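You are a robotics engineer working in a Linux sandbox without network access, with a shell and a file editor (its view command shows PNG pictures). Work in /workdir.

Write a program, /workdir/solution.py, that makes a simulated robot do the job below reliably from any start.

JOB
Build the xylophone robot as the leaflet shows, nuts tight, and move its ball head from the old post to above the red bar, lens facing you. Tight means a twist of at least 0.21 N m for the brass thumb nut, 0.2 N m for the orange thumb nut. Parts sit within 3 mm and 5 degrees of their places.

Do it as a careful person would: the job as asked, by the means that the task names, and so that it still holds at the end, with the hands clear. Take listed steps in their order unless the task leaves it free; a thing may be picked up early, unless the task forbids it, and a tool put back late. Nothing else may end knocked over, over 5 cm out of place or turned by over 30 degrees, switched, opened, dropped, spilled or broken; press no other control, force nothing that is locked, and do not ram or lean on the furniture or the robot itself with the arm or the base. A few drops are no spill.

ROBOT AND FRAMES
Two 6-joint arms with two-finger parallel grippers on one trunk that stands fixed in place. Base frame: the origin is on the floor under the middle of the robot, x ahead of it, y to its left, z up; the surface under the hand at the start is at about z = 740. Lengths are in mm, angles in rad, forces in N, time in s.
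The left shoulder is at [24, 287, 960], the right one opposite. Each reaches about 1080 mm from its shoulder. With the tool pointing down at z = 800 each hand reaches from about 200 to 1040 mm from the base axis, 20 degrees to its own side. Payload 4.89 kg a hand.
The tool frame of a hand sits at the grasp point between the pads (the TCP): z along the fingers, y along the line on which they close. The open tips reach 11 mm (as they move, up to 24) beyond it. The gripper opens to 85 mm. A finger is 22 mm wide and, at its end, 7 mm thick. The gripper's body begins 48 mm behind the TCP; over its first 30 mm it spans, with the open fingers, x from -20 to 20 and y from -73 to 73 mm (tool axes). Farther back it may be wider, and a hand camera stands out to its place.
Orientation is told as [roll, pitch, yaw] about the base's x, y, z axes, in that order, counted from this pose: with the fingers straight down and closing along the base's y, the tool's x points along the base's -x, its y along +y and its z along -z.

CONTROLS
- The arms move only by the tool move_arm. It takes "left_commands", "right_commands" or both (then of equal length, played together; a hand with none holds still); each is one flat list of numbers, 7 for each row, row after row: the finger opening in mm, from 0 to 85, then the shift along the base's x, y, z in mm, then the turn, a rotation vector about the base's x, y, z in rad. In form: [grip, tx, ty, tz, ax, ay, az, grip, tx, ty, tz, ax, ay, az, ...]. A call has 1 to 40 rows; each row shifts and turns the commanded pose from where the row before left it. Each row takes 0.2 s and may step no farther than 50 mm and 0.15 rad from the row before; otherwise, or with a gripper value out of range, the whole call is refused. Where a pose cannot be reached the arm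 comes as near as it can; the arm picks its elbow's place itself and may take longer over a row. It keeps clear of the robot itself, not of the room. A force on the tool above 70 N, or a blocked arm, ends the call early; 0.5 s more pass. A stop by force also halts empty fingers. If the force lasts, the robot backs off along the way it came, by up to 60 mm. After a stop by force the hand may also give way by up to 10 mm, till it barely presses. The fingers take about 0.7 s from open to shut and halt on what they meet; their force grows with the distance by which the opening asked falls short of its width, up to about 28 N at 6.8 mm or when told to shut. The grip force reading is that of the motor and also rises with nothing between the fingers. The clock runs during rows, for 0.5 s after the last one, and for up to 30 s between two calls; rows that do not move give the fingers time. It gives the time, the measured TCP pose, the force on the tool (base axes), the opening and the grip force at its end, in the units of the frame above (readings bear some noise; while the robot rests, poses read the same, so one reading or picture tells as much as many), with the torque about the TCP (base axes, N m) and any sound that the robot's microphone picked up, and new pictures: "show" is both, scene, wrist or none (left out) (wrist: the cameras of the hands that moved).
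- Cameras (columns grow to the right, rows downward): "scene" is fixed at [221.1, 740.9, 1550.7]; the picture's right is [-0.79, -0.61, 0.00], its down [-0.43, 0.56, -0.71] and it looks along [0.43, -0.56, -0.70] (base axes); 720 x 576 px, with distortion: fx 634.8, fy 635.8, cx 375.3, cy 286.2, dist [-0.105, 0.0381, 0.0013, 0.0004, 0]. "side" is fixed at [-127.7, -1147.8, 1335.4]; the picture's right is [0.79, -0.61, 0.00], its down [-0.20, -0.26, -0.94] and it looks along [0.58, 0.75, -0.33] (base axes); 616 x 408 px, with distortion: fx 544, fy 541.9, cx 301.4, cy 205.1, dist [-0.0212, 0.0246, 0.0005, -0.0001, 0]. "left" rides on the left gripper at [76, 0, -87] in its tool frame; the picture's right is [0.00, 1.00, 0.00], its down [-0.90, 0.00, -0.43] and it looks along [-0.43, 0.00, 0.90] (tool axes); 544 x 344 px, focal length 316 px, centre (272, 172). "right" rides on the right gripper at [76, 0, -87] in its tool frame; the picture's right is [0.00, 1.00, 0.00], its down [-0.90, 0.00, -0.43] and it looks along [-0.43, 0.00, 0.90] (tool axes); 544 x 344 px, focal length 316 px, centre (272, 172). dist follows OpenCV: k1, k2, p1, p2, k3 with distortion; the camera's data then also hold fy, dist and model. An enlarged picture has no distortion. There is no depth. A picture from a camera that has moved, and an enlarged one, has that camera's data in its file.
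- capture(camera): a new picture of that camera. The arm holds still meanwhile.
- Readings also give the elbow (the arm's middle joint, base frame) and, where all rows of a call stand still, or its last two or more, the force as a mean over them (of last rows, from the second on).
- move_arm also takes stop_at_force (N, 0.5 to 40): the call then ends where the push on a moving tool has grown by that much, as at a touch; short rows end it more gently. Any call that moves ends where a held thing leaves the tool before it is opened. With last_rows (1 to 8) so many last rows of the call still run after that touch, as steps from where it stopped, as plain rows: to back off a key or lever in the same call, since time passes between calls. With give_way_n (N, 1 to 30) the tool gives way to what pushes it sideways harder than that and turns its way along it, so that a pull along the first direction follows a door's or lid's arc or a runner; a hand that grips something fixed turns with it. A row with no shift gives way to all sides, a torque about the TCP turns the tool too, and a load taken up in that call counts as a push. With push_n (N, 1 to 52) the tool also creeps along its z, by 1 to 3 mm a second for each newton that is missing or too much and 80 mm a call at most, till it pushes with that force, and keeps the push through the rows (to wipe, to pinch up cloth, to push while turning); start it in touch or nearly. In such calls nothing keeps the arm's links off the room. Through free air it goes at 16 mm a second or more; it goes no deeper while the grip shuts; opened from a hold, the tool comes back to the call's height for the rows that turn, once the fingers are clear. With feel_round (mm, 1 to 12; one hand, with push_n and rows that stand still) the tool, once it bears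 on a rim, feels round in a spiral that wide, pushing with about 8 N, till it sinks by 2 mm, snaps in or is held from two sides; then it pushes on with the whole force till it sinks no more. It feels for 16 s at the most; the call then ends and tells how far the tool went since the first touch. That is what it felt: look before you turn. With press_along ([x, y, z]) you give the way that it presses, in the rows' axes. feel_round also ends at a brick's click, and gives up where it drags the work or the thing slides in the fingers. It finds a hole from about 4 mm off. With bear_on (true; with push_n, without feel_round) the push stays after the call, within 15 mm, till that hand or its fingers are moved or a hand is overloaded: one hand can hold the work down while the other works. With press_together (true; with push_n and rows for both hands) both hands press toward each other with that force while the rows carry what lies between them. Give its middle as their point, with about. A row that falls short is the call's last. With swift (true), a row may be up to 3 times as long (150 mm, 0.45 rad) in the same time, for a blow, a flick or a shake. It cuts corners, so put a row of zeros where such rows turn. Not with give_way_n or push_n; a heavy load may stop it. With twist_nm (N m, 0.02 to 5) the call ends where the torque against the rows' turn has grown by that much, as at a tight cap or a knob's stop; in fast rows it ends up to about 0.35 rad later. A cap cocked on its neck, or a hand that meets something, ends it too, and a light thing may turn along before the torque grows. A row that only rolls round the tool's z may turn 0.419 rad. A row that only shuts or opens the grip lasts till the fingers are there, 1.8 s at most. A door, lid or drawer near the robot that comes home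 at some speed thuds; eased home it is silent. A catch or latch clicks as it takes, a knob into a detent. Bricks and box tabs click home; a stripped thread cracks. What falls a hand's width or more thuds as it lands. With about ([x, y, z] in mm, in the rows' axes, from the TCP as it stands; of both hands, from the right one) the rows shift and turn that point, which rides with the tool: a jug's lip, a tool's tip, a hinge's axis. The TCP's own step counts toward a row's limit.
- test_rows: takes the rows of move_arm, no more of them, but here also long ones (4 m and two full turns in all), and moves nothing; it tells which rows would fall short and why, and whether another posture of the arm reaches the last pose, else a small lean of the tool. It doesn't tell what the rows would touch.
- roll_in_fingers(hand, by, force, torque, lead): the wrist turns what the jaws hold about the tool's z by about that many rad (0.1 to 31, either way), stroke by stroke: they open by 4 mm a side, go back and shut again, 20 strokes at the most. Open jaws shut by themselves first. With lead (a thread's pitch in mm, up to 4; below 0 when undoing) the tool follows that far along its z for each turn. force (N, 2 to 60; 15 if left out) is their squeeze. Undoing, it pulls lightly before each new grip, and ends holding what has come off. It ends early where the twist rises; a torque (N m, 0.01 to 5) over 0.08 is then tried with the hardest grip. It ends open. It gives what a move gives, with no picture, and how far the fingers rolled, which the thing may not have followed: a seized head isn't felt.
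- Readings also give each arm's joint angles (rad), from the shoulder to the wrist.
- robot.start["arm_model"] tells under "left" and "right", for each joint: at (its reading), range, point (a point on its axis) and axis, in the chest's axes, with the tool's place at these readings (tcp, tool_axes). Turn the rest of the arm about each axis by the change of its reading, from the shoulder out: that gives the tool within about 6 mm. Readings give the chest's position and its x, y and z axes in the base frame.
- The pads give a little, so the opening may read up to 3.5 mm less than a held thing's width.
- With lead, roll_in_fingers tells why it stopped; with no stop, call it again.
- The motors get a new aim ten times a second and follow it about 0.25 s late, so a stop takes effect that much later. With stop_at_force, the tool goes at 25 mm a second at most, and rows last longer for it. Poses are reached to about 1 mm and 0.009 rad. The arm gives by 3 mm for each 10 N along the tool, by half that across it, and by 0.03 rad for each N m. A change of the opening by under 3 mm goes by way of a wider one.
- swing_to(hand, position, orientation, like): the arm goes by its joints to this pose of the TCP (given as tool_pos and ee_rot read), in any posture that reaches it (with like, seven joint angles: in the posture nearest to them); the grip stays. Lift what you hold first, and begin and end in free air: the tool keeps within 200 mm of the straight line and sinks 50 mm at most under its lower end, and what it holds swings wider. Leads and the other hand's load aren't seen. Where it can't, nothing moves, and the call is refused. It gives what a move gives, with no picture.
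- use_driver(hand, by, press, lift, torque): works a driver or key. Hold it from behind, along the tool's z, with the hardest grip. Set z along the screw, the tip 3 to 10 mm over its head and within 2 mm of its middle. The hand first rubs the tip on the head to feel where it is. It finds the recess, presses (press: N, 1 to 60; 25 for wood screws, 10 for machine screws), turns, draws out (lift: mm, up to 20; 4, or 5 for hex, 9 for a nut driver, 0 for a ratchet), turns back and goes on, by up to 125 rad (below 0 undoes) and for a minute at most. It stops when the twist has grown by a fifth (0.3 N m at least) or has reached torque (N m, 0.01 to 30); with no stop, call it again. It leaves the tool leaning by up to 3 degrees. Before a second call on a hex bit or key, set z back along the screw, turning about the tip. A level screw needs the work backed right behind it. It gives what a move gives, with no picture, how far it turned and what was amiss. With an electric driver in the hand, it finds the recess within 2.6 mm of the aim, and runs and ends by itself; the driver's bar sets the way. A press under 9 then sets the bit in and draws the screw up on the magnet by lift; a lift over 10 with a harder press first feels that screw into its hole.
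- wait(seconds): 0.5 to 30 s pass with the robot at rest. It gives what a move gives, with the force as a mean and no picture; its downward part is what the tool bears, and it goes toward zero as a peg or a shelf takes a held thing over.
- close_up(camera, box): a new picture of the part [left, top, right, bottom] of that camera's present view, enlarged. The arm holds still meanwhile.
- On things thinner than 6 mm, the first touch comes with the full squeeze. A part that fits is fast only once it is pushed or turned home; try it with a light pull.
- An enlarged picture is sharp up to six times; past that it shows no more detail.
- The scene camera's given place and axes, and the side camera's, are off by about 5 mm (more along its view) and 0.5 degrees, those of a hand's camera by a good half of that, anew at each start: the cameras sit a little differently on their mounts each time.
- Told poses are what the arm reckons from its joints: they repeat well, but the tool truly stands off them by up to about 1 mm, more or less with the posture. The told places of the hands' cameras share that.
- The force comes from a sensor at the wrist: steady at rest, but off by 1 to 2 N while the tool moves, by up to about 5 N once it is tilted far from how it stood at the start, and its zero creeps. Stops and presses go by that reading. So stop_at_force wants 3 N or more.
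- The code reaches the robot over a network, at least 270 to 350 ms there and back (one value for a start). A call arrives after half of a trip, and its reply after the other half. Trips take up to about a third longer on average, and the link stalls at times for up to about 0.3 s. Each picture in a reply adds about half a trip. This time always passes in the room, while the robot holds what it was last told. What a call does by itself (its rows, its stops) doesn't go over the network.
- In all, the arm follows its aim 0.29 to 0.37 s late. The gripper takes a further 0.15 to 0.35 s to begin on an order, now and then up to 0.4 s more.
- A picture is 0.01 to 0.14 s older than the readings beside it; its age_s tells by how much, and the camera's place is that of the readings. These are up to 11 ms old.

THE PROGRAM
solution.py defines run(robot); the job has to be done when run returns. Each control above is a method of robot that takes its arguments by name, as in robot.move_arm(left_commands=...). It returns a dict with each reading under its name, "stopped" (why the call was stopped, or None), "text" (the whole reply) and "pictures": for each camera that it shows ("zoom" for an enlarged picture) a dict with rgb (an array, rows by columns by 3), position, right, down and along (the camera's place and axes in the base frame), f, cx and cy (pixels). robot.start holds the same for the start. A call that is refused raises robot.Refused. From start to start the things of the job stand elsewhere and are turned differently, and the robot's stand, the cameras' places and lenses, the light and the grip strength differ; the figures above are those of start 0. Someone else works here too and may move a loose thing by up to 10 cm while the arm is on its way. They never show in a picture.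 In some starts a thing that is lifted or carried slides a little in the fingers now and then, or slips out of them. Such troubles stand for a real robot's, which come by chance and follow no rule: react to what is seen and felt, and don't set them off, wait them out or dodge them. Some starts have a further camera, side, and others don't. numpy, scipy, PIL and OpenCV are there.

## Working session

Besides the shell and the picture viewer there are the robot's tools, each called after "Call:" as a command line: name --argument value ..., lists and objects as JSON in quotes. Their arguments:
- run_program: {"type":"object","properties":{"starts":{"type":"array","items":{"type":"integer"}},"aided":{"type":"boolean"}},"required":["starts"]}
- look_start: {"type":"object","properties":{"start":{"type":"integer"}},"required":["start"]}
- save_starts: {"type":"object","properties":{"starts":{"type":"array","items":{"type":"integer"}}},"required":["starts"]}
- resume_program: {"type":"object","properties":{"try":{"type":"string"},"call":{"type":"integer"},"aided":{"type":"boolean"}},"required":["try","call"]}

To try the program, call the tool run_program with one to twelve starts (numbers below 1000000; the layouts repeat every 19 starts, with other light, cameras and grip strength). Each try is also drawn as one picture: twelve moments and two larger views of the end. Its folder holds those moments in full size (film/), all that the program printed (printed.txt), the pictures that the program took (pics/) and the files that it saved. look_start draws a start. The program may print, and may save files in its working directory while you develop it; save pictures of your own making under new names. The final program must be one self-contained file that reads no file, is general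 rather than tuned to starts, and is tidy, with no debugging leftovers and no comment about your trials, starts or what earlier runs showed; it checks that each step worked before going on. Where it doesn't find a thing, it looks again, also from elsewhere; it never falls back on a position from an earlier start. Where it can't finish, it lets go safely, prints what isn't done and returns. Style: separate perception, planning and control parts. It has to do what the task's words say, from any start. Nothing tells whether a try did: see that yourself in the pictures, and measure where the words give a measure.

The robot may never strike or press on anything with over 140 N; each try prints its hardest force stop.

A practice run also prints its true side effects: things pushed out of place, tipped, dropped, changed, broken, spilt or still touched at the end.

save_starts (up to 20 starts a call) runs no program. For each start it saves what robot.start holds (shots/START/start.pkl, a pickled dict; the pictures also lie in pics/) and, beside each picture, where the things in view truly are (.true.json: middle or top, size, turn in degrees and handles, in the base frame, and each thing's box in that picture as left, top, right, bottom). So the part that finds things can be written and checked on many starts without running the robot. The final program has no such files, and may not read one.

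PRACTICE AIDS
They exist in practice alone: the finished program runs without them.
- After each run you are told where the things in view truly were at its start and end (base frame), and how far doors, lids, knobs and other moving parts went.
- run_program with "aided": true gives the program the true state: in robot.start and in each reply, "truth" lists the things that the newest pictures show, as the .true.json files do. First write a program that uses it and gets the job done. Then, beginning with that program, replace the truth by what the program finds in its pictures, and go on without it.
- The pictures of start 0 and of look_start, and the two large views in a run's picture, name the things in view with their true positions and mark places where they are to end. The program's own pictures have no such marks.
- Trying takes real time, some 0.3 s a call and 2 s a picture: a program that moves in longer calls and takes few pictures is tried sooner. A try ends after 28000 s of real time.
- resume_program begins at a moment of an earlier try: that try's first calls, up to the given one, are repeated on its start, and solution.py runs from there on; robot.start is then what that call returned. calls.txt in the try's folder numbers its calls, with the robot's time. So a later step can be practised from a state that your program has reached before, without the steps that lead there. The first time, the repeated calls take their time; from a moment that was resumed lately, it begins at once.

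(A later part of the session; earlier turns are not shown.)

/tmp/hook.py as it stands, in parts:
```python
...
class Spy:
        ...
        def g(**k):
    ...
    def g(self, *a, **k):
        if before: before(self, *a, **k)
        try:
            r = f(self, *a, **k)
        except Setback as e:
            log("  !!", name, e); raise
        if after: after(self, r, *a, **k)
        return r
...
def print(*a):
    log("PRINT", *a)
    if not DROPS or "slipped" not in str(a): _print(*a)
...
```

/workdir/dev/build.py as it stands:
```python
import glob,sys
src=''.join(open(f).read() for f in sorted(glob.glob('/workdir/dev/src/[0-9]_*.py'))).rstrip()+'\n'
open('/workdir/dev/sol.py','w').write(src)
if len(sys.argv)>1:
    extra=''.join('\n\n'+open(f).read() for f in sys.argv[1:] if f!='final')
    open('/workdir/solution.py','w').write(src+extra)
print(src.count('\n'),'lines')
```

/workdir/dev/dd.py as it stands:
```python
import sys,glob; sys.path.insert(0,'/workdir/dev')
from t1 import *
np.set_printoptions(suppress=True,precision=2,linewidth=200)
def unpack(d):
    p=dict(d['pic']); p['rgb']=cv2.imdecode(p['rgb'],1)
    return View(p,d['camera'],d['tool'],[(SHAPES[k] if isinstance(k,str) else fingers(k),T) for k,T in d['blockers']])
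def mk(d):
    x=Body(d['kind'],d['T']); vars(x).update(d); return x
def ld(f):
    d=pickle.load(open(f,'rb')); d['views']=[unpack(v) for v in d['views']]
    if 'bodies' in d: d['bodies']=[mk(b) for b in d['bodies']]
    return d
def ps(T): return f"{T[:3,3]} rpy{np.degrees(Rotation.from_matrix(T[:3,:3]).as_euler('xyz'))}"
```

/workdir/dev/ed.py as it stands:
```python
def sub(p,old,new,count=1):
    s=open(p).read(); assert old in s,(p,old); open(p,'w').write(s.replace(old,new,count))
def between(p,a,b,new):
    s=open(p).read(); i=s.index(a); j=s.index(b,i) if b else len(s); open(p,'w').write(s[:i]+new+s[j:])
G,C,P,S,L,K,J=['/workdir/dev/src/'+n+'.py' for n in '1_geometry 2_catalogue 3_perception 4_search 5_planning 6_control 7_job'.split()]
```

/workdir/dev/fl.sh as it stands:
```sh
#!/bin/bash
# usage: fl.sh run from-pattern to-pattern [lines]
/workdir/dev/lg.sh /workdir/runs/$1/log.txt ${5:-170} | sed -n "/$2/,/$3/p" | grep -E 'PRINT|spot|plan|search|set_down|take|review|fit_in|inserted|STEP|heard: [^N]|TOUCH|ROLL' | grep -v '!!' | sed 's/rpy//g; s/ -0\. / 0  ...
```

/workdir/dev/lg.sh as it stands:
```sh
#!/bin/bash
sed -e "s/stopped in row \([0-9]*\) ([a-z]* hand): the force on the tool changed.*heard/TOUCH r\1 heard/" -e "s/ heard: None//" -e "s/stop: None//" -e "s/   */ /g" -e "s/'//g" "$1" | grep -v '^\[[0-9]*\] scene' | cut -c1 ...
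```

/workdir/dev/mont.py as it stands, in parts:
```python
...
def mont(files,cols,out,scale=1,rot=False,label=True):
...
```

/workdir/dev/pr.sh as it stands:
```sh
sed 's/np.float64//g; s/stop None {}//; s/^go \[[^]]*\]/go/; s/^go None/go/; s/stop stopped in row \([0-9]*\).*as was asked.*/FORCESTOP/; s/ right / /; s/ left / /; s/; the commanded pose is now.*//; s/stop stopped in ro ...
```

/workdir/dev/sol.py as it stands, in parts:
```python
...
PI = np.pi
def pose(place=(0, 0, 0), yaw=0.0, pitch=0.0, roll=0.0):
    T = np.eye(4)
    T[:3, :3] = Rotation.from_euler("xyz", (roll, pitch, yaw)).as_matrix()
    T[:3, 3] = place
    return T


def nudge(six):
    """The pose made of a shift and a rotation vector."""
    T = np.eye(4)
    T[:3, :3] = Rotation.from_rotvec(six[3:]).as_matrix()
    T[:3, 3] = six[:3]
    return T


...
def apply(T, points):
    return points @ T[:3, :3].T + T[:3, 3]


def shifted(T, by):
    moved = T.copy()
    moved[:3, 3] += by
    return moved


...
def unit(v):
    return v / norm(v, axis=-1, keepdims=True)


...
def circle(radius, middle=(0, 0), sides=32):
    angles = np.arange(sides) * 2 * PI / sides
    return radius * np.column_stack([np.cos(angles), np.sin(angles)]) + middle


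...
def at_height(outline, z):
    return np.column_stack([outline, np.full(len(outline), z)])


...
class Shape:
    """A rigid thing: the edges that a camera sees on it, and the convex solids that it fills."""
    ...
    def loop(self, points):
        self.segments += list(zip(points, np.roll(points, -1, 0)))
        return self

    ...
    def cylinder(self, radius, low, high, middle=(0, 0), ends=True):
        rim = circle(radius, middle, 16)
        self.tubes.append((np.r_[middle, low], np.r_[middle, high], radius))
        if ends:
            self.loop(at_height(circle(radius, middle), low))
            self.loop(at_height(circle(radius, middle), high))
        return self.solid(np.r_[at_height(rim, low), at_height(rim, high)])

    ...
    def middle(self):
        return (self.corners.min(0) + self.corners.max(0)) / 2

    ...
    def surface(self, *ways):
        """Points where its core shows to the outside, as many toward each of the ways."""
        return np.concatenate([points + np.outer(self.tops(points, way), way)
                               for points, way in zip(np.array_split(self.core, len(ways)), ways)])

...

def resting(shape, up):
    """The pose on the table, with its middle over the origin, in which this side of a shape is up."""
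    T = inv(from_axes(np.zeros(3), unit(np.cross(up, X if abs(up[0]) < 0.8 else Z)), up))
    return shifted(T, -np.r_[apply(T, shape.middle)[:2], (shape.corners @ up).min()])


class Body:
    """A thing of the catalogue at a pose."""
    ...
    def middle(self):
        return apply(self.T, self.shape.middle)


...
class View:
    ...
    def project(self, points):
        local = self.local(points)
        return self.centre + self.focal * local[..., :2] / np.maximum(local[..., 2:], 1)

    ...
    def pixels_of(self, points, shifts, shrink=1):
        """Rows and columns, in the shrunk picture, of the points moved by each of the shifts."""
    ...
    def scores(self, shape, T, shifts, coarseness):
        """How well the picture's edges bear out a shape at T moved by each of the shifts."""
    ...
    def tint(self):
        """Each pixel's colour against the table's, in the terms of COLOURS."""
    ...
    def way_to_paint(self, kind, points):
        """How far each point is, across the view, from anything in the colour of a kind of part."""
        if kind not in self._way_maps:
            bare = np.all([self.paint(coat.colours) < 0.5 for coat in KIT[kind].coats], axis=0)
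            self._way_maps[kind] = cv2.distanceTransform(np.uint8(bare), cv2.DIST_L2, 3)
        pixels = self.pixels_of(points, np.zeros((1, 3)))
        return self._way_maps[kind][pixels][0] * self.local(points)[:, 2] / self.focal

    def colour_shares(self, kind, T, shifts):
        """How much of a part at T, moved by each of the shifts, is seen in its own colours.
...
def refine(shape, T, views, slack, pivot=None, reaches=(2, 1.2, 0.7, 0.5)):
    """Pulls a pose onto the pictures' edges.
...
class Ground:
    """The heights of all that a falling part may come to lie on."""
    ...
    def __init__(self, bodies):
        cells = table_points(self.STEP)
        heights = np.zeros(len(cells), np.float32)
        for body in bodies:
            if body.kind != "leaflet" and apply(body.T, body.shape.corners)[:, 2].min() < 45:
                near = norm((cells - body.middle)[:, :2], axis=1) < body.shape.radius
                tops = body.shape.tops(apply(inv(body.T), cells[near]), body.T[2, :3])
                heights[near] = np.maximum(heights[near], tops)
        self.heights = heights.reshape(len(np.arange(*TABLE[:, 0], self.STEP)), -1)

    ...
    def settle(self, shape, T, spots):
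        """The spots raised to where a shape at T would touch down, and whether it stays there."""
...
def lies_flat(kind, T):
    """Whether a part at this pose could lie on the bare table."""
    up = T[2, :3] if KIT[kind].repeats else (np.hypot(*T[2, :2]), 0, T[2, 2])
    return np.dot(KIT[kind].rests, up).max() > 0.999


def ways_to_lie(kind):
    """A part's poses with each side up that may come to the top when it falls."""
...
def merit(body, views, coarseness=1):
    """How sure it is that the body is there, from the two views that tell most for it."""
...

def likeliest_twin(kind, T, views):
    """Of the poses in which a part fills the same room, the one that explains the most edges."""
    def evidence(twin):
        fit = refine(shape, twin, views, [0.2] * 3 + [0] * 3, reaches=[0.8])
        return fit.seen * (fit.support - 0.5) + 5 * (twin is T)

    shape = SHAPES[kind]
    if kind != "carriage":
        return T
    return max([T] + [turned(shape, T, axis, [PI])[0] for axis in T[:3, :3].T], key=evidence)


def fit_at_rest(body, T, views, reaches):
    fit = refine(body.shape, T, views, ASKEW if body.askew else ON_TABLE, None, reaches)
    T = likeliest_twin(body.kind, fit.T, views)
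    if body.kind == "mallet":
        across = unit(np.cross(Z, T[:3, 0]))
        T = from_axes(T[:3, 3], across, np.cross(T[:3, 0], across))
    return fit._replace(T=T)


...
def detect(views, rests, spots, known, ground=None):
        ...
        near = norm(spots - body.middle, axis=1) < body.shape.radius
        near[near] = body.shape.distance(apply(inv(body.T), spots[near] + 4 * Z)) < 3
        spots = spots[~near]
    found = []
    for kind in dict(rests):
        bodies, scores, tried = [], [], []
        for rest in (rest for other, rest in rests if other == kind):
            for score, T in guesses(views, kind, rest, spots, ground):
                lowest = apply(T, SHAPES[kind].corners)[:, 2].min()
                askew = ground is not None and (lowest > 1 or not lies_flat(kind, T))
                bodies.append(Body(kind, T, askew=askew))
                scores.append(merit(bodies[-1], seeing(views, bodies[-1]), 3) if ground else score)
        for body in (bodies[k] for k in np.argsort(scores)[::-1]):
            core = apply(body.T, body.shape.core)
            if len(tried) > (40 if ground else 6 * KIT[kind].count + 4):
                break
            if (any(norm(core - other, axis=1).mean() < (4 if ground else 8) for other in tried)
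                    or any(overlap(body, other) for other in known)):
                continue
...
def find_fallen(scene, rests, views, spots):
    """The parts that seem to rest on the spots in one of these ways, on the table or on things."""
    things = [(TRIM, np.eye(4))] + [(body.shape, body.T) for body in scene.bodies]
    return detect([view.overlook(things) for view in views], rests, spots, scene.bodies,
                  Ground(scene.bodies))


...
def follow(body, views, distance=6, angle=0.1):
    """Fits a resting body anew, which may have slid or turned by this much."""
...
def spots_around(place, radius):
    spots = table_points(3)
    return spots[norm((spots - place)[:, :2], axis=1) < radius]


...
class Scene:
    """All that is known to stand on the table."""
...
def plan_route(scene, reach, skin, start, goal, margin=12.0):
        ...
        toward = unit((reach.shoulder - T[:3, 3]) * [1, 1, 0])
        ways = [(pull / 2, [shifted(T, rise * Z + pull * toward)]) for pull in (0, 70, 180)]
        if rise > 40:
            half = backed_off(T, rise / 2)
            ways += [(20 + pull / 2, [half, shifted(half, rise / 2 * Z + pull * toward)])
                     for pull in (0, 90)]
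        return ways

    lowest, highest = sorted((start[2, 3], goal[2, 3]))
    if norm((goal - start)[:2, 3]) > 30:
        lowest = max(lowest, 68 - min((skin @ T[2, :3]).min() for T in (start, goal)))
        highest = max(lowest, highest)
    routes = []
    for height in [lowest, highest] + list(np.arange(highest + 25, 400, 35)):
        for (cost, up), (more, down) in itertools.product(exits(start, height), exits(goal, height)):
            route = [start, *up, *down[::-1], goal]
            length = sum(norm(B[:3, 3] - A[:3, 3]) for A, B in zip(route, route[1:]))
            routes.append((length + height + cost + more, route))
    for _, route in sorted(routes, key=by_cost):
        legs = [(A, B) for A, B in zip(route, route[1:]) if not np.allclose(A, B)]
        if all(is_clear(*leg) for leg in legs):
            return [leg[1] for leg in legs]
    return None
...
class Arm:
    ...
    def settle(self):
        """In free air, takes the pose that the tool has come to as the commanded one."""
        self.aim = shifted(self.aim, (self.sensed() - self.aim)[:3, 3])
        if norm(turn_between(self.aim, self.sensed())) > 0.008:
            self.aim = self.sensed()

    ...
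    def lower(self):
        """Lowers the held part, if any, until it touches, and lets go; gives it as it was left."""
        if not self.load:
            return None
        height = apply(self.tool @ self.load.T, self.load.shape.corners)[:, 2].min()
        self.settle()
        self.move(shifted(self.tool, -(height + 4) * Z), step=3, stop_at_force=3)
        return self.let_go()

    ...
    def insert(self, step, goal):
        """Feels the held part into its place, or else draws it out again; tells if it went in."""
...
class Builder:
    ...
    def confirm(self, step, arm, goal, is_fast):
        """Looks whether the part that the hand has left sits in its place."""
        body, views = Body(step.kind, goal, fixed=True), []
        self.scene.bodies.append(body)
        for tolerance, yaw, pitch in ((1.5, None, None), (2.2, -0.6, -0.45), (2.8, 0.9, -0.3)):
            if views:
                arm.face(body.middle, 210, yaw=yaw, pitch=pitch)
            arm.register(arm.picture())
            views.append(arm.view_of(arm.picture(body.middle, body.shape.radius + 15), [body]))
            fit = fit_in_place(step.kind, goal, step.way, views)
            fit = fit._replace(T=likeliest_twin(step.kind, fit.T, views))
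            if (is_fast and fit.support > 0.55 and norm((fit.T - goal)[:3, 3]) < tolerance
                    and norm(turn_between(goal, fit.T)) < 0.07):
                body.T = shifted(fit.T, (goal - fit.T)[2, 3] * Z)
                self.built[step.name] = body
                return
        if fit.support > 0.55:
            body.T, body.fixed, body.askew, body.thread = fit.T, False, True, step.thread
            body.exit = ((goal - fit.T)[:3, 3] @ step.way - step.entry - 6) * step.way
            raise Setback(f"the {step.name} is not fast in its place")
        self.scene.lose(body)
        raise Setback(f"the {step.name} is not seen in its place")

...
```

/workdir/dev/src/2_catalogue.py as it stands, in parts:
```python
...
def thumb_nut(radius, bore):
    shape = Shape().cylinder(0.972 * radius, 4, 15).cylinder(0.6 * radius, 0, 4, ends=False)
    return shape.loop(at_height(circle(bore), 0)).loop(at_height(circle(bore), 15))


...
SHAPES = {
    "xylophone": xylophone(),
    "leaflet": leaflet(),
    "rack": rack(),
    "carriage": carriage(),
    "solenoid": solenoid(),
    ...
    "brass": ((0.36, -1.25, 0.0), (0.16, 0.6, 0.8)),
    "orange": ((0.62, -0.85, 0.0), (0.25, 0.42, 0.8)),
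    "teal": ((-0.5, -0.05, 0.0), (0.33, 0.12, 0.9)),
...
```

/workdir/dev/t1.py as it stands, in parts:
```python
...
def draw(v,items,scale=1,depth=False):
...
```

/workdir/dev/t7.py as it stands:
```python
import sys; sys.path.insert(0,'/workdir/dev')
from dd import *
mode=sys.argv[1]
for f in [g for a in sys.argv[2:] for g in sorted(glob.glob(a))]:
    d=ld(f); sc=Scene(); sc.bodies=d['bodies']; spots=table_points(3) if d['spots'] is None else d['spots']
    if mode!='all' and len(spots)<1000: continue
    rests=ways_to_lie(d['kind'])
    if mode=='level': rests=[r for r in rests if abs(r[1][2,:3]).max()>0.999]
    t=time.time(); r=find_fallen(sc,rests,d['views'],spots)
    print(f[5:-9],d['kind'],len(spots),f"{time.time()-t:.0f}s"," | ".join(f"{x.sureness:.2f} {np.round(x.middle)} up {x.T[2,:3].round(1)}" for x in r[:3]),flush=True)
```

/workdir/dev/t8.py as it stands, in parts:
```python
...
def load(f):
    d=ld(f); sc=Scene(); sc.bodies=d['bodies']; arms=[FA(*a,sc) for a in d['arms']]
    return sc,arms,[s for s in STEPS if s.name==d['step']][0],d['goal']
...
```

```bash
cd /workdir; dev/fl.sh 024_start0 'STEP brass' 'END' 150 170 | grep -vE "fit_in_hand|move_arm|roll_in|ROLL"
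```

```text
[229] STEP brass nut cpu 1 t 492.2
[230] take right brass nut [-109.57 -303.15 15 ] [180 0 0.41] sure 0.85 cost 9.1 w 29 open 43 lean 0.90
[234] set_down [-110 -292.5 14.58] [ -90 0 -180]
[240] take right brass nut [-110 -292.5 14.58] [ -90 0 -180] sure 1.00 cost 8.0 w 29 open 43 lean 0.75
[244] set_down [-110 -300 0] [ 0 0 180]
[249] search (brass nut, 0.0) [-110 -300 7.5]
[255] spot brass nut 3 117480 cpu 1 0.84 [-110 -299 8] up [0 0 1]
[261] spot brass nut 11 117 cpu 2 0.76 [-110 -299 8] up [ 0 0 -1]
[261] plan regrasp right cost 45.7 lean 0.90 -> [-110 -292.5 14.58] [ -90 0 -180] cpu 4
[263] plan regrasp right cost 45.2 lean 0.90 -> [-110 -292.5 14.58] [-90 0 180] cpu 4
[263] take right brass nut [-109.83 -299.49 15 ] [180 0 0.31] sure 0.82 cost 8.6 w 29 open 43 lean 0.90
[267] set_down [-110 -292.5 14.58] [-90 0 180]
[273] plan regrasp right cost 16.5 lean 0.75 -> [-110 -300 0] [ 0 0 180] cpu 2
[275] plan regrasp right cost 15.9 lean 0.75 -> [-110 -300 0] [ 0 0 180] cpu 2
[275] take right brass nut [-109.32 -291.91 14.58] [ -90 0 -179.87] sure 0.71 cost 7.4 w 29 open 43 lean 0.75
[279] set_down [-110 -300 0] [ 0 0 180]
[287] take right brass nut [-110.22 -298.69 0 ] [ 0 0 -179.68] sure 0.85 cost 1.6 w 29 open 43 lean 0.00
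[299] inserted True off [-0.17 -0.12 8.44] [-0.06 0.21 -0.31] F [-0.5 0 4.7]
[305] fit_in_place brass nut sup 0.97 seen 184 d [-0.03 -0.15 1.39] [ 0 0 -0]
[305] STEP upper link cpu 25 t 848.3
[306] take right upper link [-303.24 -127.03 12 ] [180 0 35.48] sure 0.74 cost 11.4 w 28 open 42 lean 0.60
[310] set_down [-306.92 -43.08 15.88] [-45 -90 0]
[317] take left upper link [-306.92 -43.08 15.88] [-45 -90 0] sure 1.00 cost 8.0 w 28 open 42 lean 0.90
[321] set_down [-320 -72.42 0 ] [ 0 0 90]
[326] search (upper link, 0.0) [-320 -30 18.5]
[333] spot upper link 8 117480 cpu 9 0.75 [-319 -26 8] up [ 0.2 0 -1 ] | 0.36 [-316 14 8] up [ 0.2 0 -1 ]
[339] spot upper link 92 583 cpu 26 0.74 [-319 -25 8] up [ 0.2 0 -1 ] | 0.34 [-318 13 8] up [ 0.2 0 -1 ]
[339] plan regrasp right cost 43.5 lean 0.45 -> [-306.92 -43.08 15.88] [-45 -90 0] cpu 1
[341] plan regrasp right cost 43.2 lean 0.45 -> [-306.92 -43.08 15.88] [-45 -90 0] cpu 1
[341] take right upper link [-319.32 -71.21 15.49] [180 -14.04 89.69] sure 0.75 cost 5.6 w 28 open 42 lean 0.45
[345] set_down [-306.92 -43.08 15.88] [-45 -90 0]
[351] plan regrasp right cost 18.5 lean 0.90 -> [-320 -72.42 0 ] [ 0 0 90] cpu 2
[353] plan regrasp right cost 17.7 lean 0.90 -> [-320 -72.42 0 ] [ 0 0 90] cpu 2
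[353] take right upper link [-306.07 -43.18 15.88] [-45.54 -90 0 ] sure 0.77 cost 9.7 w 28 open 42 lean 0.90
[357] set_down [-320 -72.42 0 ] [ 0 0 90]
[365] take right upper link [-319.67 -73.39 0 ] [ 0 0 89.91] sure 0.70 cost 5.2 w 28 open 42 lean 0.00
[378] inserted True off [0.33 0.24 0.64] [-0.03 -0.17 -0.52] F [0.4 1.4 4.4]
[382] fit_in_place upper link sup 0.93 seen 335 d [0.01 0.18 0.41] [ 0 0 -0.36]
[382] STEP orange nut cpu 72 t 1080.5
[383] take right orange nut [ -37.5 -392.94 15 ] [-180 0 -0.05] sure 0.82 cost 9.6 w 25.5 open 39 lean 0.60
[387] set_down [ -55.3 -395.3 12.53] [-90 75 -45]
[392] search (orange nut, 0.0) [ -50 -390 12.53]
[398] spot orange nut 3 117480 cpu 1 0.63 [ -50 -390 13] up [1 0 0]
[404] spot orange nut 9 106 cpu 1 0.47 [ -49 -390 11] up [0.7 0 0.7]
[404] plan regrasp right cost 10.8 lean 0.45 -> [ -50 -390 0] [ 0 0 -45] cpu 2
[406] plan regrasp right cost 10.9 lean 0.45 -> [ -50 -390 0] [ 0 0 -45] cpu 1
[406] take right orange nut [ -45.04 -388.09 5.32] [ -1 -44.65 33.59] sure 0.42 cost 3.7 w 25.5 open 39 lean 0.45
[410] set_down [ -50 -390 0] [ 0 0 -45]
[418] review -orange nut[ -50 -390 8] +orange nut[ -40 -396 8]0.73
[418] PRINT the orange nut is not as it was seen
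[420] take right orange nut [ -40.67 -395.9 0 ] [ 0 0 -1.51] sure 0.75 cost 1.8 w 25.5 open 39 lean 0.00
[432] inserted True off [-0.51 -0.01 6.84] [-0.26 0.3 -0.13] F [-0.1 0.1 3.2]
[438] fit_in_place orange nut sup 0.96 seen 161 d [-0.45 0.15 1.77] [0 0 0]
[442] fit_in_place orange nut sup 0.97 seen 325 d [-0.01 0.07 0.64] [0 0 0]
[442] STEP collar cpu 85 t 1374.9
[443] take right collar [ 116.92 -360.2 12 ] [180 0 -0.48] sure 0.83 cost 10.5 w 28 open 42 lean 1.05
[447] set_down [ 70 -354 13.68] [90 30 -0]
[452] search (collar, 0.0) [ 70 -360 13.68]
[458] spot collar 2 117480 cpu 1 0.84 [ 70 -361 14] up [1 0 0] | 0.39 [-43 -25 19] up [ 1 0 -0]
[464] spot collar 5 108 cpu 1 0.82 [ 71 -361 14] up [1 0 0]
[464] plan regrasp right cost 16.8 lean 0.75 -> [ 70 -360 0] [ 0 0 180] cpu 2
[466] plan regrasp right cost 16.4 lean 0.75 -> [ 70 -360 0] [ 0 0 180] cpu 2
[466] take right collar [ 70.63 -366.57 13.8 ] [-90.07 -90 0 ] sure 0.87 cost 8.1 w 28 open 42 lean 0.75
[470] set_down [ 70 -360 0] [ 0 0 180]
[478] take right collar [ 70.09 -360.93 0 ] [ 0 0 -179.55] sure 0.80 cost 2.1 w 28 open 42 lean 0.00
[490] inserted True off [ 0.03 -0.35 0.95] [-0.15 0.31 -0.14] F [-0.6 0.1 5.5]
[494] fit_in_place collar sup 0.91 seen 178 d [ 0.45 -0.13 2.3 ] [0 0 0]
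[498] fit_in_place collar sup 0.94 seen 346 d [-0.14 -0.05 0.77] [0 0 0]
[498] STEP head cpu 97 t 1502.8
[500] take right head [ 4.55 -106.41 66 ] [ 0 0 90.33] sure 0.85 cost 2.5 w 56 open 70 lean 0.00
[505] PRINT the head slipped out of the fingers
[505] search (head, 0.4) [ 4.01 -105.65 118.58]
[511] spot head 1 117480 cpu 14 0.65 [ 5 -107 92] up [-0 0.1 1 ] | 0.23 [ 62 -160 25] up [0 0 1]
[517] spot head 314 244 cpu 66 0.72 [ 4 -105 92] up [ 0 0 1]
[517] plan regrasp right cost 10.0 lean 0.03 -> [ 10.88 -239.12 0 ] [ 0 0 -135] cpu 2
[519] plan regrasp right cost 9.7 lean 0.00 -> [ 10.88 -239.12 0 ] [ 0 0 -135] cpu 2
[519] take right head [ 4.81 -105.49 66.66] [-0.19 -0.2 95.47] sure 0.85 cost 2.6 w 56 open 70 lean 0.00
[523] set_down [ 10.88 -239.12 0 ] [ 0 0 -135]
[531] take right head [ 11.79 -237.65 0 ] [ 0 0 -141.51] sure 0.88 cost 2.2 w 56 open 70 lean 0.00
[543] inserted True off [-0.02 0.07 1.43] [0.09 0.17 0.18] F [1 0.9 3.1]
[547] fit_in_place head sup 0.98 seen 544 d [0.3 0.41 1.38] [0 0 0.19]
[548] PRINT the xylophone robot is built
```

```bash
cd /workdir; cat > /tmp/a.py <<'E'
import sys; sys.path.insert(0,'/workdir/dev')
from dd import *
d=ld('runs/024_start0/d_0404_spot.pkl'); sh=SHAPES['orange nut']; ims=[]
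T=pose((-55.3,-395.3,12.53),np.radians(-45),np.radians(75),np.radians(-90))
b=Body('orange nut',T); f=follow(b,d['views'],6,0.3); b.T=f.T
print(ps(f.T),b.middle,round(f.support,2),merit(b,d['views']))
for v in d['views']: print('   ',v.scores(sh,b.T,np.zeros((1,3)),1),v.scores(sh,b.T,np.zeros((1,3)),3),v.colour_shares(b.kind,b.T,np.zeros((1,3))), v.way_to_paint(b.kind,b.middle[None]))
def crop(v,items):
    im=draw(v,items,6); c=(v.project(apply(T,sh.middle))*6).astype(int); return im[c[1]-200:c[1]+200,c[0]-250:c[0]+250]
ims=[crop(v,[]) for v in d['views']]+[crop(v,[(sh,b.T)]) for v in d['views']]
mont(ims,3,'/tmp/v.png',0.9)
sc=Scene(); sc.bodies=d['bodies']; g=Ground(sc.bodies); print(g.settle(sh,shifted(b.T,-b.middle*[1,1,0]),(b.middle*[1,1,0])[None]))
for r in ways_to_lie(b.kind): print(r[1][2,:3],[(round(x.sureness,2),x.middle) for x in find_fallen(sc,[r],d['views'],d['spots'])])
E
OMP_NUM_THREADS=1 python3 /tmp/a.py
```

```text
[ -57.65 -398.7    12.53] rpy[-90.    75.   -43.24] [ -52.51 -393.23   12.53] 0.78 0.544806203719316
    [0.6] [0.59] [0.48] [0.]
    [0.58] [0.48] [0.54] [0.]
    [0.68] [0.7] [0.24] [3.38]
(array([[ -52.51, -393.23,   -0.  ]]), array([ True]))
[0. 0. 1.] [(0.36, array([ -46.82, -392.29,    7.5 ]))]
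[1. 0. 0.] [(0.6, array([ -52.53, -393.26,   12.64]))]
[-0. -0. -1.] [(0.42, array([ -49.66, -389.67,    7.5 ]))]
[0.38 0.   0.92] [(0.41, array([ -49.46, -389.86,    8.98]))]
[0.71 0.   0.71] [(0.47, array([ -49.25, -390.31,   10.7 ]))]
[0.92 0.   0.38] [(0.44, array([ -52.33, -393.13,   12.26]))]
[ 0.92  0.   -0.38] [(0.46, array([ -52.45, -391.72,   13.49]))]
[ 0.71  0.   -0.71] []
[ 0.38 -0.   -0.92] []
```

View /tmp/v.png

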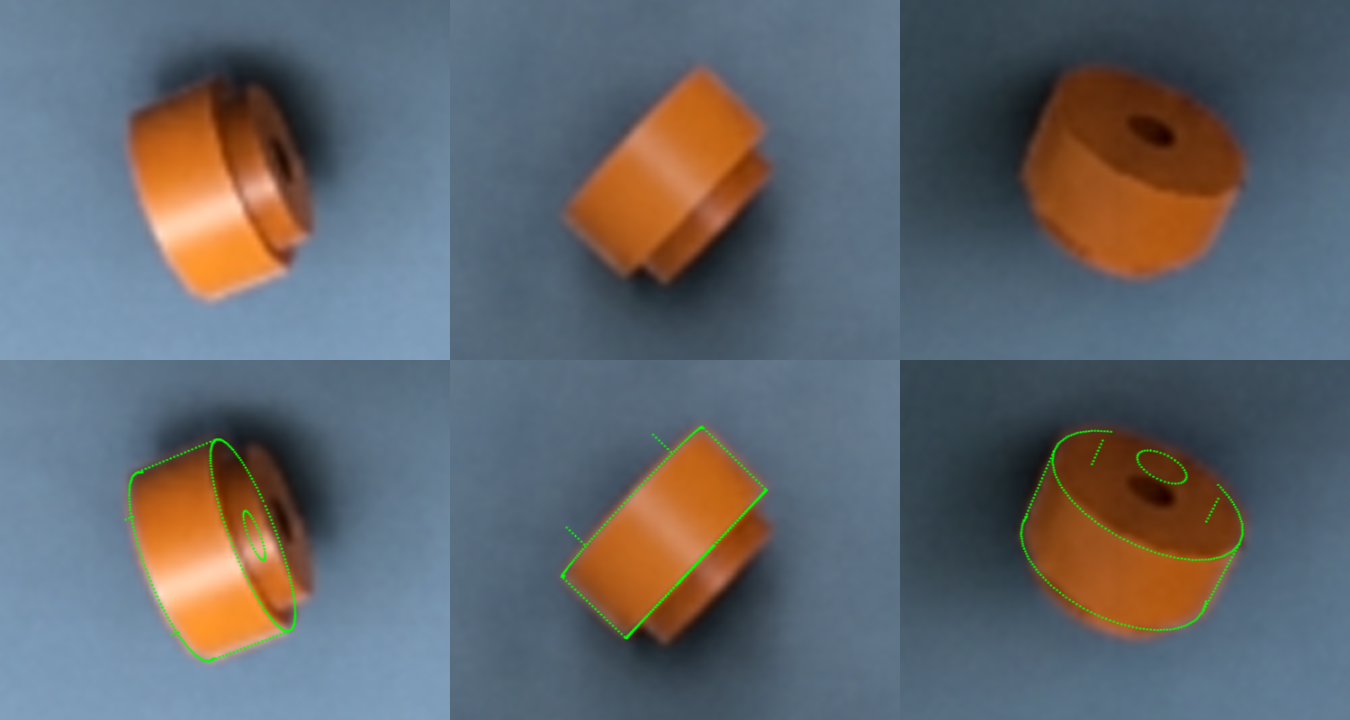

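```bash
cd /workdir; cat > /tmp/a.py <<'E'
import sys; sys.path.insert(0,'/workdir/dev')
from dd import *
def nut(radius,bore,hub,h=4):
    s=Shape().cylinder(0.972*radius,h,15).cylinder(hub,0,h)
    return s.loop(at_height(circle(bore),0)).loop(at_height(circle(bore),15))
d=ld('runs/024_start0/d_0404_spot.pkl'); T=pose((-55.3,-395.3,12.53),np.radians(-45),np.radians(75),np.radians(-90))@pose((0,0,15),0,PI)
e=ld('runs/024_start0/d_0275_review.pkl' if glob.glob('runs/024_start0/d_0275_review.pkl') else 'runs/024_start0/d_0261_spot.pkl'); Tb=pose((-109.32,-291.91,14.58),PI,0,-PI/2)
e2=ld('runs/024_start0/d_0261_spot.pkl'); Tc=pose((-109.83,-299.49,15),0,0,PI)
for dd,TT,R,bore in((d,T,13,3.25),(e,Tb,15,4.25),(e2,Tc,15,4.25)):
    for h in (3.5,4,4.5):
        print(R,h,[(hub,round(refine(nut(R,bore,hub,h),TT,dd['views'],(3,3,1,.05,.05,.1),None,(3,2,1.2,.7,.5)).support,2)) for hub in np.arange(8,13,.5)])
    sh=nut(R,bore,.72*R); f=refine(sh,TT,dd['views'],(3,3,1,.05,.05,.1),None,(3,2,1.2,.7,.5))
    for v in dd['views']:
        toward=unit(v.eye-f.T[:3,3]); P=sh.surface(f.T[2,:3],toward@f.T[:3,:3]); t=v.tint[v.pixels_of(apply(f.T,P),np.zeros((1,3)))][0]
        print('   ',np.percentile(t,[10,50,90],axis=0).T.round(2).tolist())
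E
OMP_NUM_THREADS=1 python3 /tmp/a.py | sed 's/np.float64//g'
```

```text
13 3.5 [((8.0), (0.75)), ((8.5), (0.78)), ((9.0), (0.83)), ((9.5), (0.86)), ((10.0), (0.83)), ((10.5), (0.79)), ((11.0), (0.74)), ((11.5), (0.77)), ((12.0), (0.76)), ((12.5), (0.74))]
13 4 [((8.0), (0.82)), ((8.5), (0.83)), ((9.0), (0.84)), ((9.5), (0.85)), ((10.0), (0.86)), ((10.5), (0.82)), ((11.0), (0.79)), ((11.5), (0.78)), ((12.0), (0.77)), ((12.5), (0.75))]
13 4.5 [((8.0), (0.77)), ((8.5), (0.77)), ((9.0), (0.82)), ((9.5), (0.84)), ((10.0), (0.84)), ((10.5), (0.78)), ((11.0), (0.73)), ((11.5), (0.73)), ((12.0), (0.71)), ((12.5), (0.7))]
    [[0.58, 0.72, 0.88], [-1.34, -0.99, -0.54], [-0.49, -0.04, 0.14]]
    [[0.67, 0.8, 0.83], [-1.35, -1.15, -0.61], [-0.23, -0.17, 0.01]]
    [[0.83, 0.86, 0.91], [-1.31, -1.12, -1.03], [-0.9, -0.43, -0.35]]
15 3.5 [((8.0), (0.84)), ((8.5), (0.82)), ((9.0), (0.8)), ((9.5), (0.78)), ((10.0), (0.77)), ((10.5), (0.77)), ((11.0), (0.85)), ((11.5), (0.88)), ((12.0), (0.9)), ((12.5), (0.84))]
15 4 [((8.0), (0.83)), ((8.5), (0.81)), ((9.0), (0.79)), ((9.5), (0.78)), ((10.0), (0.77)), ((10.5), (0.83)), ((11.0), (0.88)), ((11.5), (0.9)), ((12.0), (0.9)), ((12.5), (0.82))]
15 4.5 [((8.0), (0.72)), ((8.5), (0.7)), ((9.0), (0.69)), ((9.5), (0.69)), ((10.0), (0.75)), ((10.5), (0.79)), ((11.0), (0.79)), ((11.5), (0.81)), ((12.0), (0.79)), ((12.5), (0.72))]
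    [[0.23, 0.41, 0.44], [-1.43, -1.23, -0.61], [-0.6, -0.4, 0.1]]
15 3.5 [((8.0), (0.6)), ((8.5), (0.57)), ((9.0), (0.54)), ((9.5), (0.58)), ((10.0), (0.59)), ((10.5), (0.52)), ((11.0), (0.55)), ((11.5), (0.7)), ((12.0), (0.8)), ((12.5), (0.69))]
15 4 [((8.0), (0.62)), ((8.5), (0.59)), ((9.0), (0.57)), ((9.5), (0.6)), ((10.0), (0.61)), ((10.5), (0.55)), ((11.0), (0.55)), ((11.5), (0.73)), ((12.0), (0.83)), ((12.5), (0.7))]
15 4.5 [((8.0), (0.63)), ((8.5), (0.6)), ((9.0), (0.6)), ((9.5), (0.62)), ((10.0), (0.61)), ((10.5), (0.56)), ((11.0), (0.6)), ((11.5), (0.74)), ((12.0), (0.82)), ((12.5), (0.68))]
    [[0.43, 0.44, 0.48], [-1.34, -1.31, -1.14], [-0.64, -0.05, -0.0]]
    [[0.22, 0.31, 0.4], [-1.05, -0.82, -0.52], [-0.7, 0.59, 0.69]]
    [[0.45, 0.47, 0.66], [-1.63, -1.56, -1.25], [-1.35, -0.66, -0.59]]
```

```bash
cd /workdir; cat > /tmp/e.py <<'E'
import sys; sys.path.insert(0,'/workdir/dev')
from ed import *
sub(C,".cylinder(0.6 * radius, 0, 4, ends=False)",".cylinder(radius - 3.2, 0, 4)")
sub(C,'"orange": ((0.62, -0.85, 0.0), (0.25, 0.42, 0.8)),','"orange": ((0.72, -1.0, -0.1), (0.32, 0.55, 0.95)),')
between(S,"def likeliest_twin(","def fit_at_rest(",'''def likeliest_twin(kind, T, views):
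    """Of the poses in which a part's bulk fills the same room, the one that explains most edges."""
    def evidence(twin):
        fit = refine(shape, twin, views, [0.2] * 3 + [0] * 3, reaches=[0.8])
        return fit.seen * (fit.support - 0.5) + 5 * (twin is T)

    if kind != "carriage" and not kind.endswith(("nut", "link")):
        return T
    shape = SHAPES[kind]
    bulk = pose(shape.solids[0].points.mean(0))
    twins = [T @ bulk @ nudge(np.r_[0, 0, 0, PI * axis]) @ inv(bulk) for axis in (X, Y, Z)]
    twins = [twin for twin in twins if abs(lowest(shape, twin) - lowest(shape, T)) < 1.5]
    return max([T] + twins, key=evidence) if twins else T


''')
sub(G,"def resting(shape, up):",'''def lowest(shape, T):
    return apply(T, shape.corners)[:, 2].min()


def resting(shape, up):''')
sub(S,"apply(body.T, body.shape.corners)[:, 2].min() < 45","lowest(body.shape, body.T) < 45")
sub(S,'''                lowest = apply(T, SHAPES[kind].corners)[:, 2].min()
                askew = ground is not None and (lowest > 1 or not lies_flat(kind, T))
''','''                askew = bool(ground) and (lowest(SHAPES[kind], T) > 1 or not lies_flat(kind, T))
''')
sub(K,"height = apply(self.tool @ self.load.T, self.load.shape.corners)[:, 2].min()","height = lowest(self.load.shape, self.tool @ self.load.T)")
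sub(L,'''    lowest, highest = sorted((start[2, 3], goal[2, 3]))
    if norm((goal - start)[:2, 3]) > 30:
        lowest = max(lowest, 68 - min((skin @ T[2, :3]).min() for T in (start, goal)))
        highest = max(lowest, highest)
    routes = []
    for height in [lowest, highest] + list(np.arange(highest + 25, 400, 35)):
''','''    low, high = sorted((start[2, 3], goal[2, 3]))
    if norm((goal - start)[:2, 3]) > 30:
        low = max(low, 68 - min((skin @ T[2, :3]).min() for T in (start, goal)))
        high = max(low, high)
    routes = []
    for height in [low, high, *np.arange(high + 25, 400, 35)]:
''')
sub(J,"            fit = fit._replace(T=likeliest_twin(step.kind, fit.T, views))\n",'''            if step.kind == "carriage":
                fit = fit._replace(T=likeliest_twin(step.kind, fit.T, views))
''')
E
python3 /tmp/e.py; python3 dev/build.py; export OMP_NUM_THREADS=1; python3 dev/t7.py all 'runs/024_start0/d_0{255,261,398,404}_spot.pkl' runs/024_start0/d_0{255,261,398,404,339}_spot.pkl runs/021_start2/d_0474_spot.pkl & python3 dev/t2.py 0 3 4 5 6 9 11 14 15 17 | cut -c1-250; wait
```

```text
2014 lines
024_start0/d_0255 brass nut 117480 3s 0.84 [-110. -299.    8.] up [0. 0. 1.]
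024_start0/d_0261 brass nut 117 2s 0.73 [-110. -300.    8.] up [0. 0. 1.]
024_start0/d_0398 orange nut 117480 2s 0.68 [ -49. -388.    6.] up [-0.4 -0.   0.9]
024_start0/d_0404 orange nut 106 1s 0.72 [ -50. -390.   13.] up [-1.  0.  0.]
024_start0/d_0339 upper link 583 22s 0.74 [-319.  -25.    8.] up [ 0.2  0.  -1. ] | 0.34 [-318.   13.    8.] up [ 0.2  0.  -1. ]
021_start2/d_0474 lower link 280 11s 0.56 [-274.   84.   10.] up [ 0.  -0.9 -0.3]
0 0.2 13.3s leaflet [118.  64.] 0.0 0.84 weakest [(0.7, 'carriage'), (0.7, 'rack'), (0.71, 'column')] maxerr 1.6 ['FALSE carriage [92. 32.] 0.35'] MISSED []
11 0.2 14.7s leaflet [123.  85.] 0.01 0.74 weakest [(0.68, 'orange nut'), (0.72, 'carriage'), (0.72, 'upper link')] maxerr 2.0 [] MISSED []
14 0.2 14.7s leaflet [109.  86.] -0.06 0.81 weakest [(0.65, 'column'), (0.69, 'collar'), (0.7, 'upper link')] maxerr 4.9 ['FALSE solenoid [-91. 455.] 0.42'] MISSED []
15 0.3 12.0s leaflet [ 90. -56.] 0.1 0.85 weakest [(0.7, 'column'), (0.72, 'rack'), (0.73, 'carriage')] maxerr 1.7 ['FALSE mallet [183. 178.] 0.50', 'FALSE carriage [72. 75.] 0.45', 'FALSE mallet [108. 174.] 0.42', 'FALSE carriage [ 101. -236.] 0.36'
17 0.2 14.9s leaflet [106.  52.] -0.07 0.8 weakest [(0.68, 'carriage'), (0.74, 'upper link'), (0.76, 'mallet')] maxerr 1.4 ['FALSE collar [ 58. 212.] 0.35'] MISSED []
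3 0.2 13.3s leaflet [120.  51.] 0.01 0.69 weakest [(0.62, 'column'), (0.71, 'brass nut'), (0.71, 'upper link')] maxerr 2.0 ['FALSE lower link [109. 205.] 0.41', 'FALSE solenoid [-124.  289.] 0.37', 'FALSE solenoid [-110.  435.] 0.36'] MISSED []
4 0.2 14.8s leaflet [99. 82.] 0.02 0.72 weakest [(0.73, 'column'), (0.73, 'solenoid'), (0.73, 'upper link')] maxerr 1.8 ['FALSE carriage [ 86. 242.] 0.40'] MISSED []
5 0.2 14.4s leaflet [121.  28.] -0.01 0.82 weakest [(0.66, 'carriage'), (0.7, 'carriage'), (0.72, 'column')] maxerr 2.1 [] MISSED []
6 0.2 14.0s leaflet [107.  85.] -0.02 0.7 weakest [(0.67, 'column'), (0.69, 'carriage'), (0.69, 'carriage')] maxerr 3.1 ['FALSE collar [83. 13.] 0.35'] MISSED []
9 0.2 14.9s leaflet [118.  65.] -0.0 0.8 weakest [(0.7, 'carriage'), (0.7, 'rack'), (0.71, 'solenoid')] maxerr 2.3 ['FALSE solenoid [-79. 457.] 0.35', 'FALSE carriage [ 95. 153.] 0.34'] MISSED []
```

```bash
cd /workdir; cat > /tmp/a.py <<'E'
import sys; sys.path.insert(0,'/workdir/dev')
from dd import *
ims=[]
for f in ('0255','0261','0398'):
  d=ld(f'runs/024_start0/d_{f}_spot.pkl'); sc=Scene(); sc.bodies=d['bodies']; sp=spots_around(np.array([-110,-300,0] if f<'03' else [-50,-390,0]),20)
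  for r in ways_to_lie(d['kind']):
    for x in find_fallen(sc,[r],d['views'],sp)[:1]:
        g=refine(x.shape,x.T,d['views'],[.2]*3+[0]*3,reaches=[.8]); print(f,r[1][2,:3],round(x.sureness,2),x.middle,x.T[2,:3],round(g.support,2),g.seen,[round(float(v.colour_shares(x.kind,x.T,np.zeros((1,3)))[0]),2) for v in d['views']])
        if f=='0261' and abs(r[1][2,2])>.99:
            for v in d['views']:
                im=draw(v,[(x.shape,x.T)],6); c=(v.project(x.middle)*6).astype(int); ims.append(im[c[1]-200:c[1]+200,c[0]-250:c[0]+250])
mont(ims,3,'/tmp/v.png',0.9)
E
OMP_NUM_THREADS=1 python3 /tmp/a.py
```

```text
0255 [0. 0. 1.] 0.84 [-110.05 -298.55    7.5 ] [0. 0. 1.] 0.57 264 [0.84, 0.61, 0.62]
0255 [1. 0. 0.] 0.52 [-112.23 -300.4    14.58] [1. 0. 0.] 0.37 367 [0.46, 0.56, 0.64]
0255 [-0. -0. -1.] 0.83 [-109.99 -299.09    7.5 ] [ 0.  0. -1.] 0.7 452 [0.83, 0.58, 0.57]
0255 [0.81 0.   0.59] 0.64 [-110.05 -301.6    12.16] [ 0.77 -0.    0.64] 0.46 315 [0.56, 0.6, 0.54]
0255 [0.95 0.   0.31] 0.53 [-111.76 -302.96   13.43] [0.96 0.07 0.26] 0.47 358 [0.43, 0.58, 0.58]
0255 [ 0.95  0.   -0.31] 0.57 [-110.84 -297.05   12.39] [-0.89  0.    0.46] 0.47 361 [0.83, 0.59, 0.51]
0255 [ 0.81  0.   -0.59] 0.61 [-110.61 -298.45   11.62] [ 0.87 -0.02  0.5 ] 0.32 335 [0.84, 0.62, 0.55]
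0261 [0. 0. 1.] 0.73 [-109.83 -299.6     7.5 ] [0. 0. 1.] 0.5 241 [0.76, 0.45, 0.36]
0261 [1. 0. 0.] 0.4 [-111.77 -294.71   14.58] [1. 0. 0.] 0.29 394 [0.69, 0.47, 0.12]
0261 [-0. -0. -1.] 0.72 [-109.92 -299.24    7.5 ] [ 0.  0. -1.] 0.81 433 [0.78, 0.44, 0.32]
0261 [0.81 0.   0.59] 0.45 [-112.17 -296.55   13.34] [0.79 0.02 0.61] 0.33 315 [0.81, 0.38, 0.4]
0261 [0.95 0.   0.31] 0.4 [-111.14 -295.88   13.52] [0.96 0.03 0.27] 0.37 355 [0.84, 0.43, 0.22]
0261 [ 0.95  0.   -0.31] 0.34 [-111.16 -300.53   14.7 ] [ 0.94 -0.05 -0.34] 0.29 397 [0.5, 0.21, 0.42]
0261 [ 0.81  0.   -0.59] 0.48 [-110.84 -296.75   12.58] [-0.78 -0.    0.62] 0.32 310 [0.71, 0.4, 0.44]
0398 [0. 0. 1.] 0.64 [ -49.6  -388.73    7.5 ] [0. 0. 1.] 0.44 229 [0.51, 0.77, 0.95]
0398 [1. 0. 0.] 0.65 [ -49.96 -389.89   12.64] [1. 0. 0.] 0.82 365 [0.78, 0.91, 0.94]
0398 [-0. -0. -1.] 0.64 [ -50.98 -387.91    7.5 ] [ 0.  0. -1.] 0.39 392 [0.63, 0.71, 0.94]
0398 [0.38 0.   0.92] 0.68 [ -48.57 -387.92    6.15] [-0.38 -0.03  0.92] 0.49 247 [0.57, 0.7, 0.93]
0398 [0.71 0.   0.71] 0.61 [ -46.36 -387.63    9.17] [ 0.7  -0.03  0.71] 0.42 267 [0.74, 0.76, 0.77]
0398 [0.92 0.   0.38] 0.58 [ -50.07 -390.44   11.49] [0.91 0.08 0.41] 0.51 286 [0.8, 0.89, 0.94]
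0398 [ 0.92  0.   -0.38] 0.6 [ -50.4  -389.53   11.47] [-0.94  0.02  0.35] 0.51 311 [0.55, 0.9, 0.92]
0398 [ 0.71  0.   -0.71] 0.61 [ -47.22 -390.31    8.67] [-0.65 -0.05  0.76] 0.41 261 [0.56, 0.79, 0.8]
```

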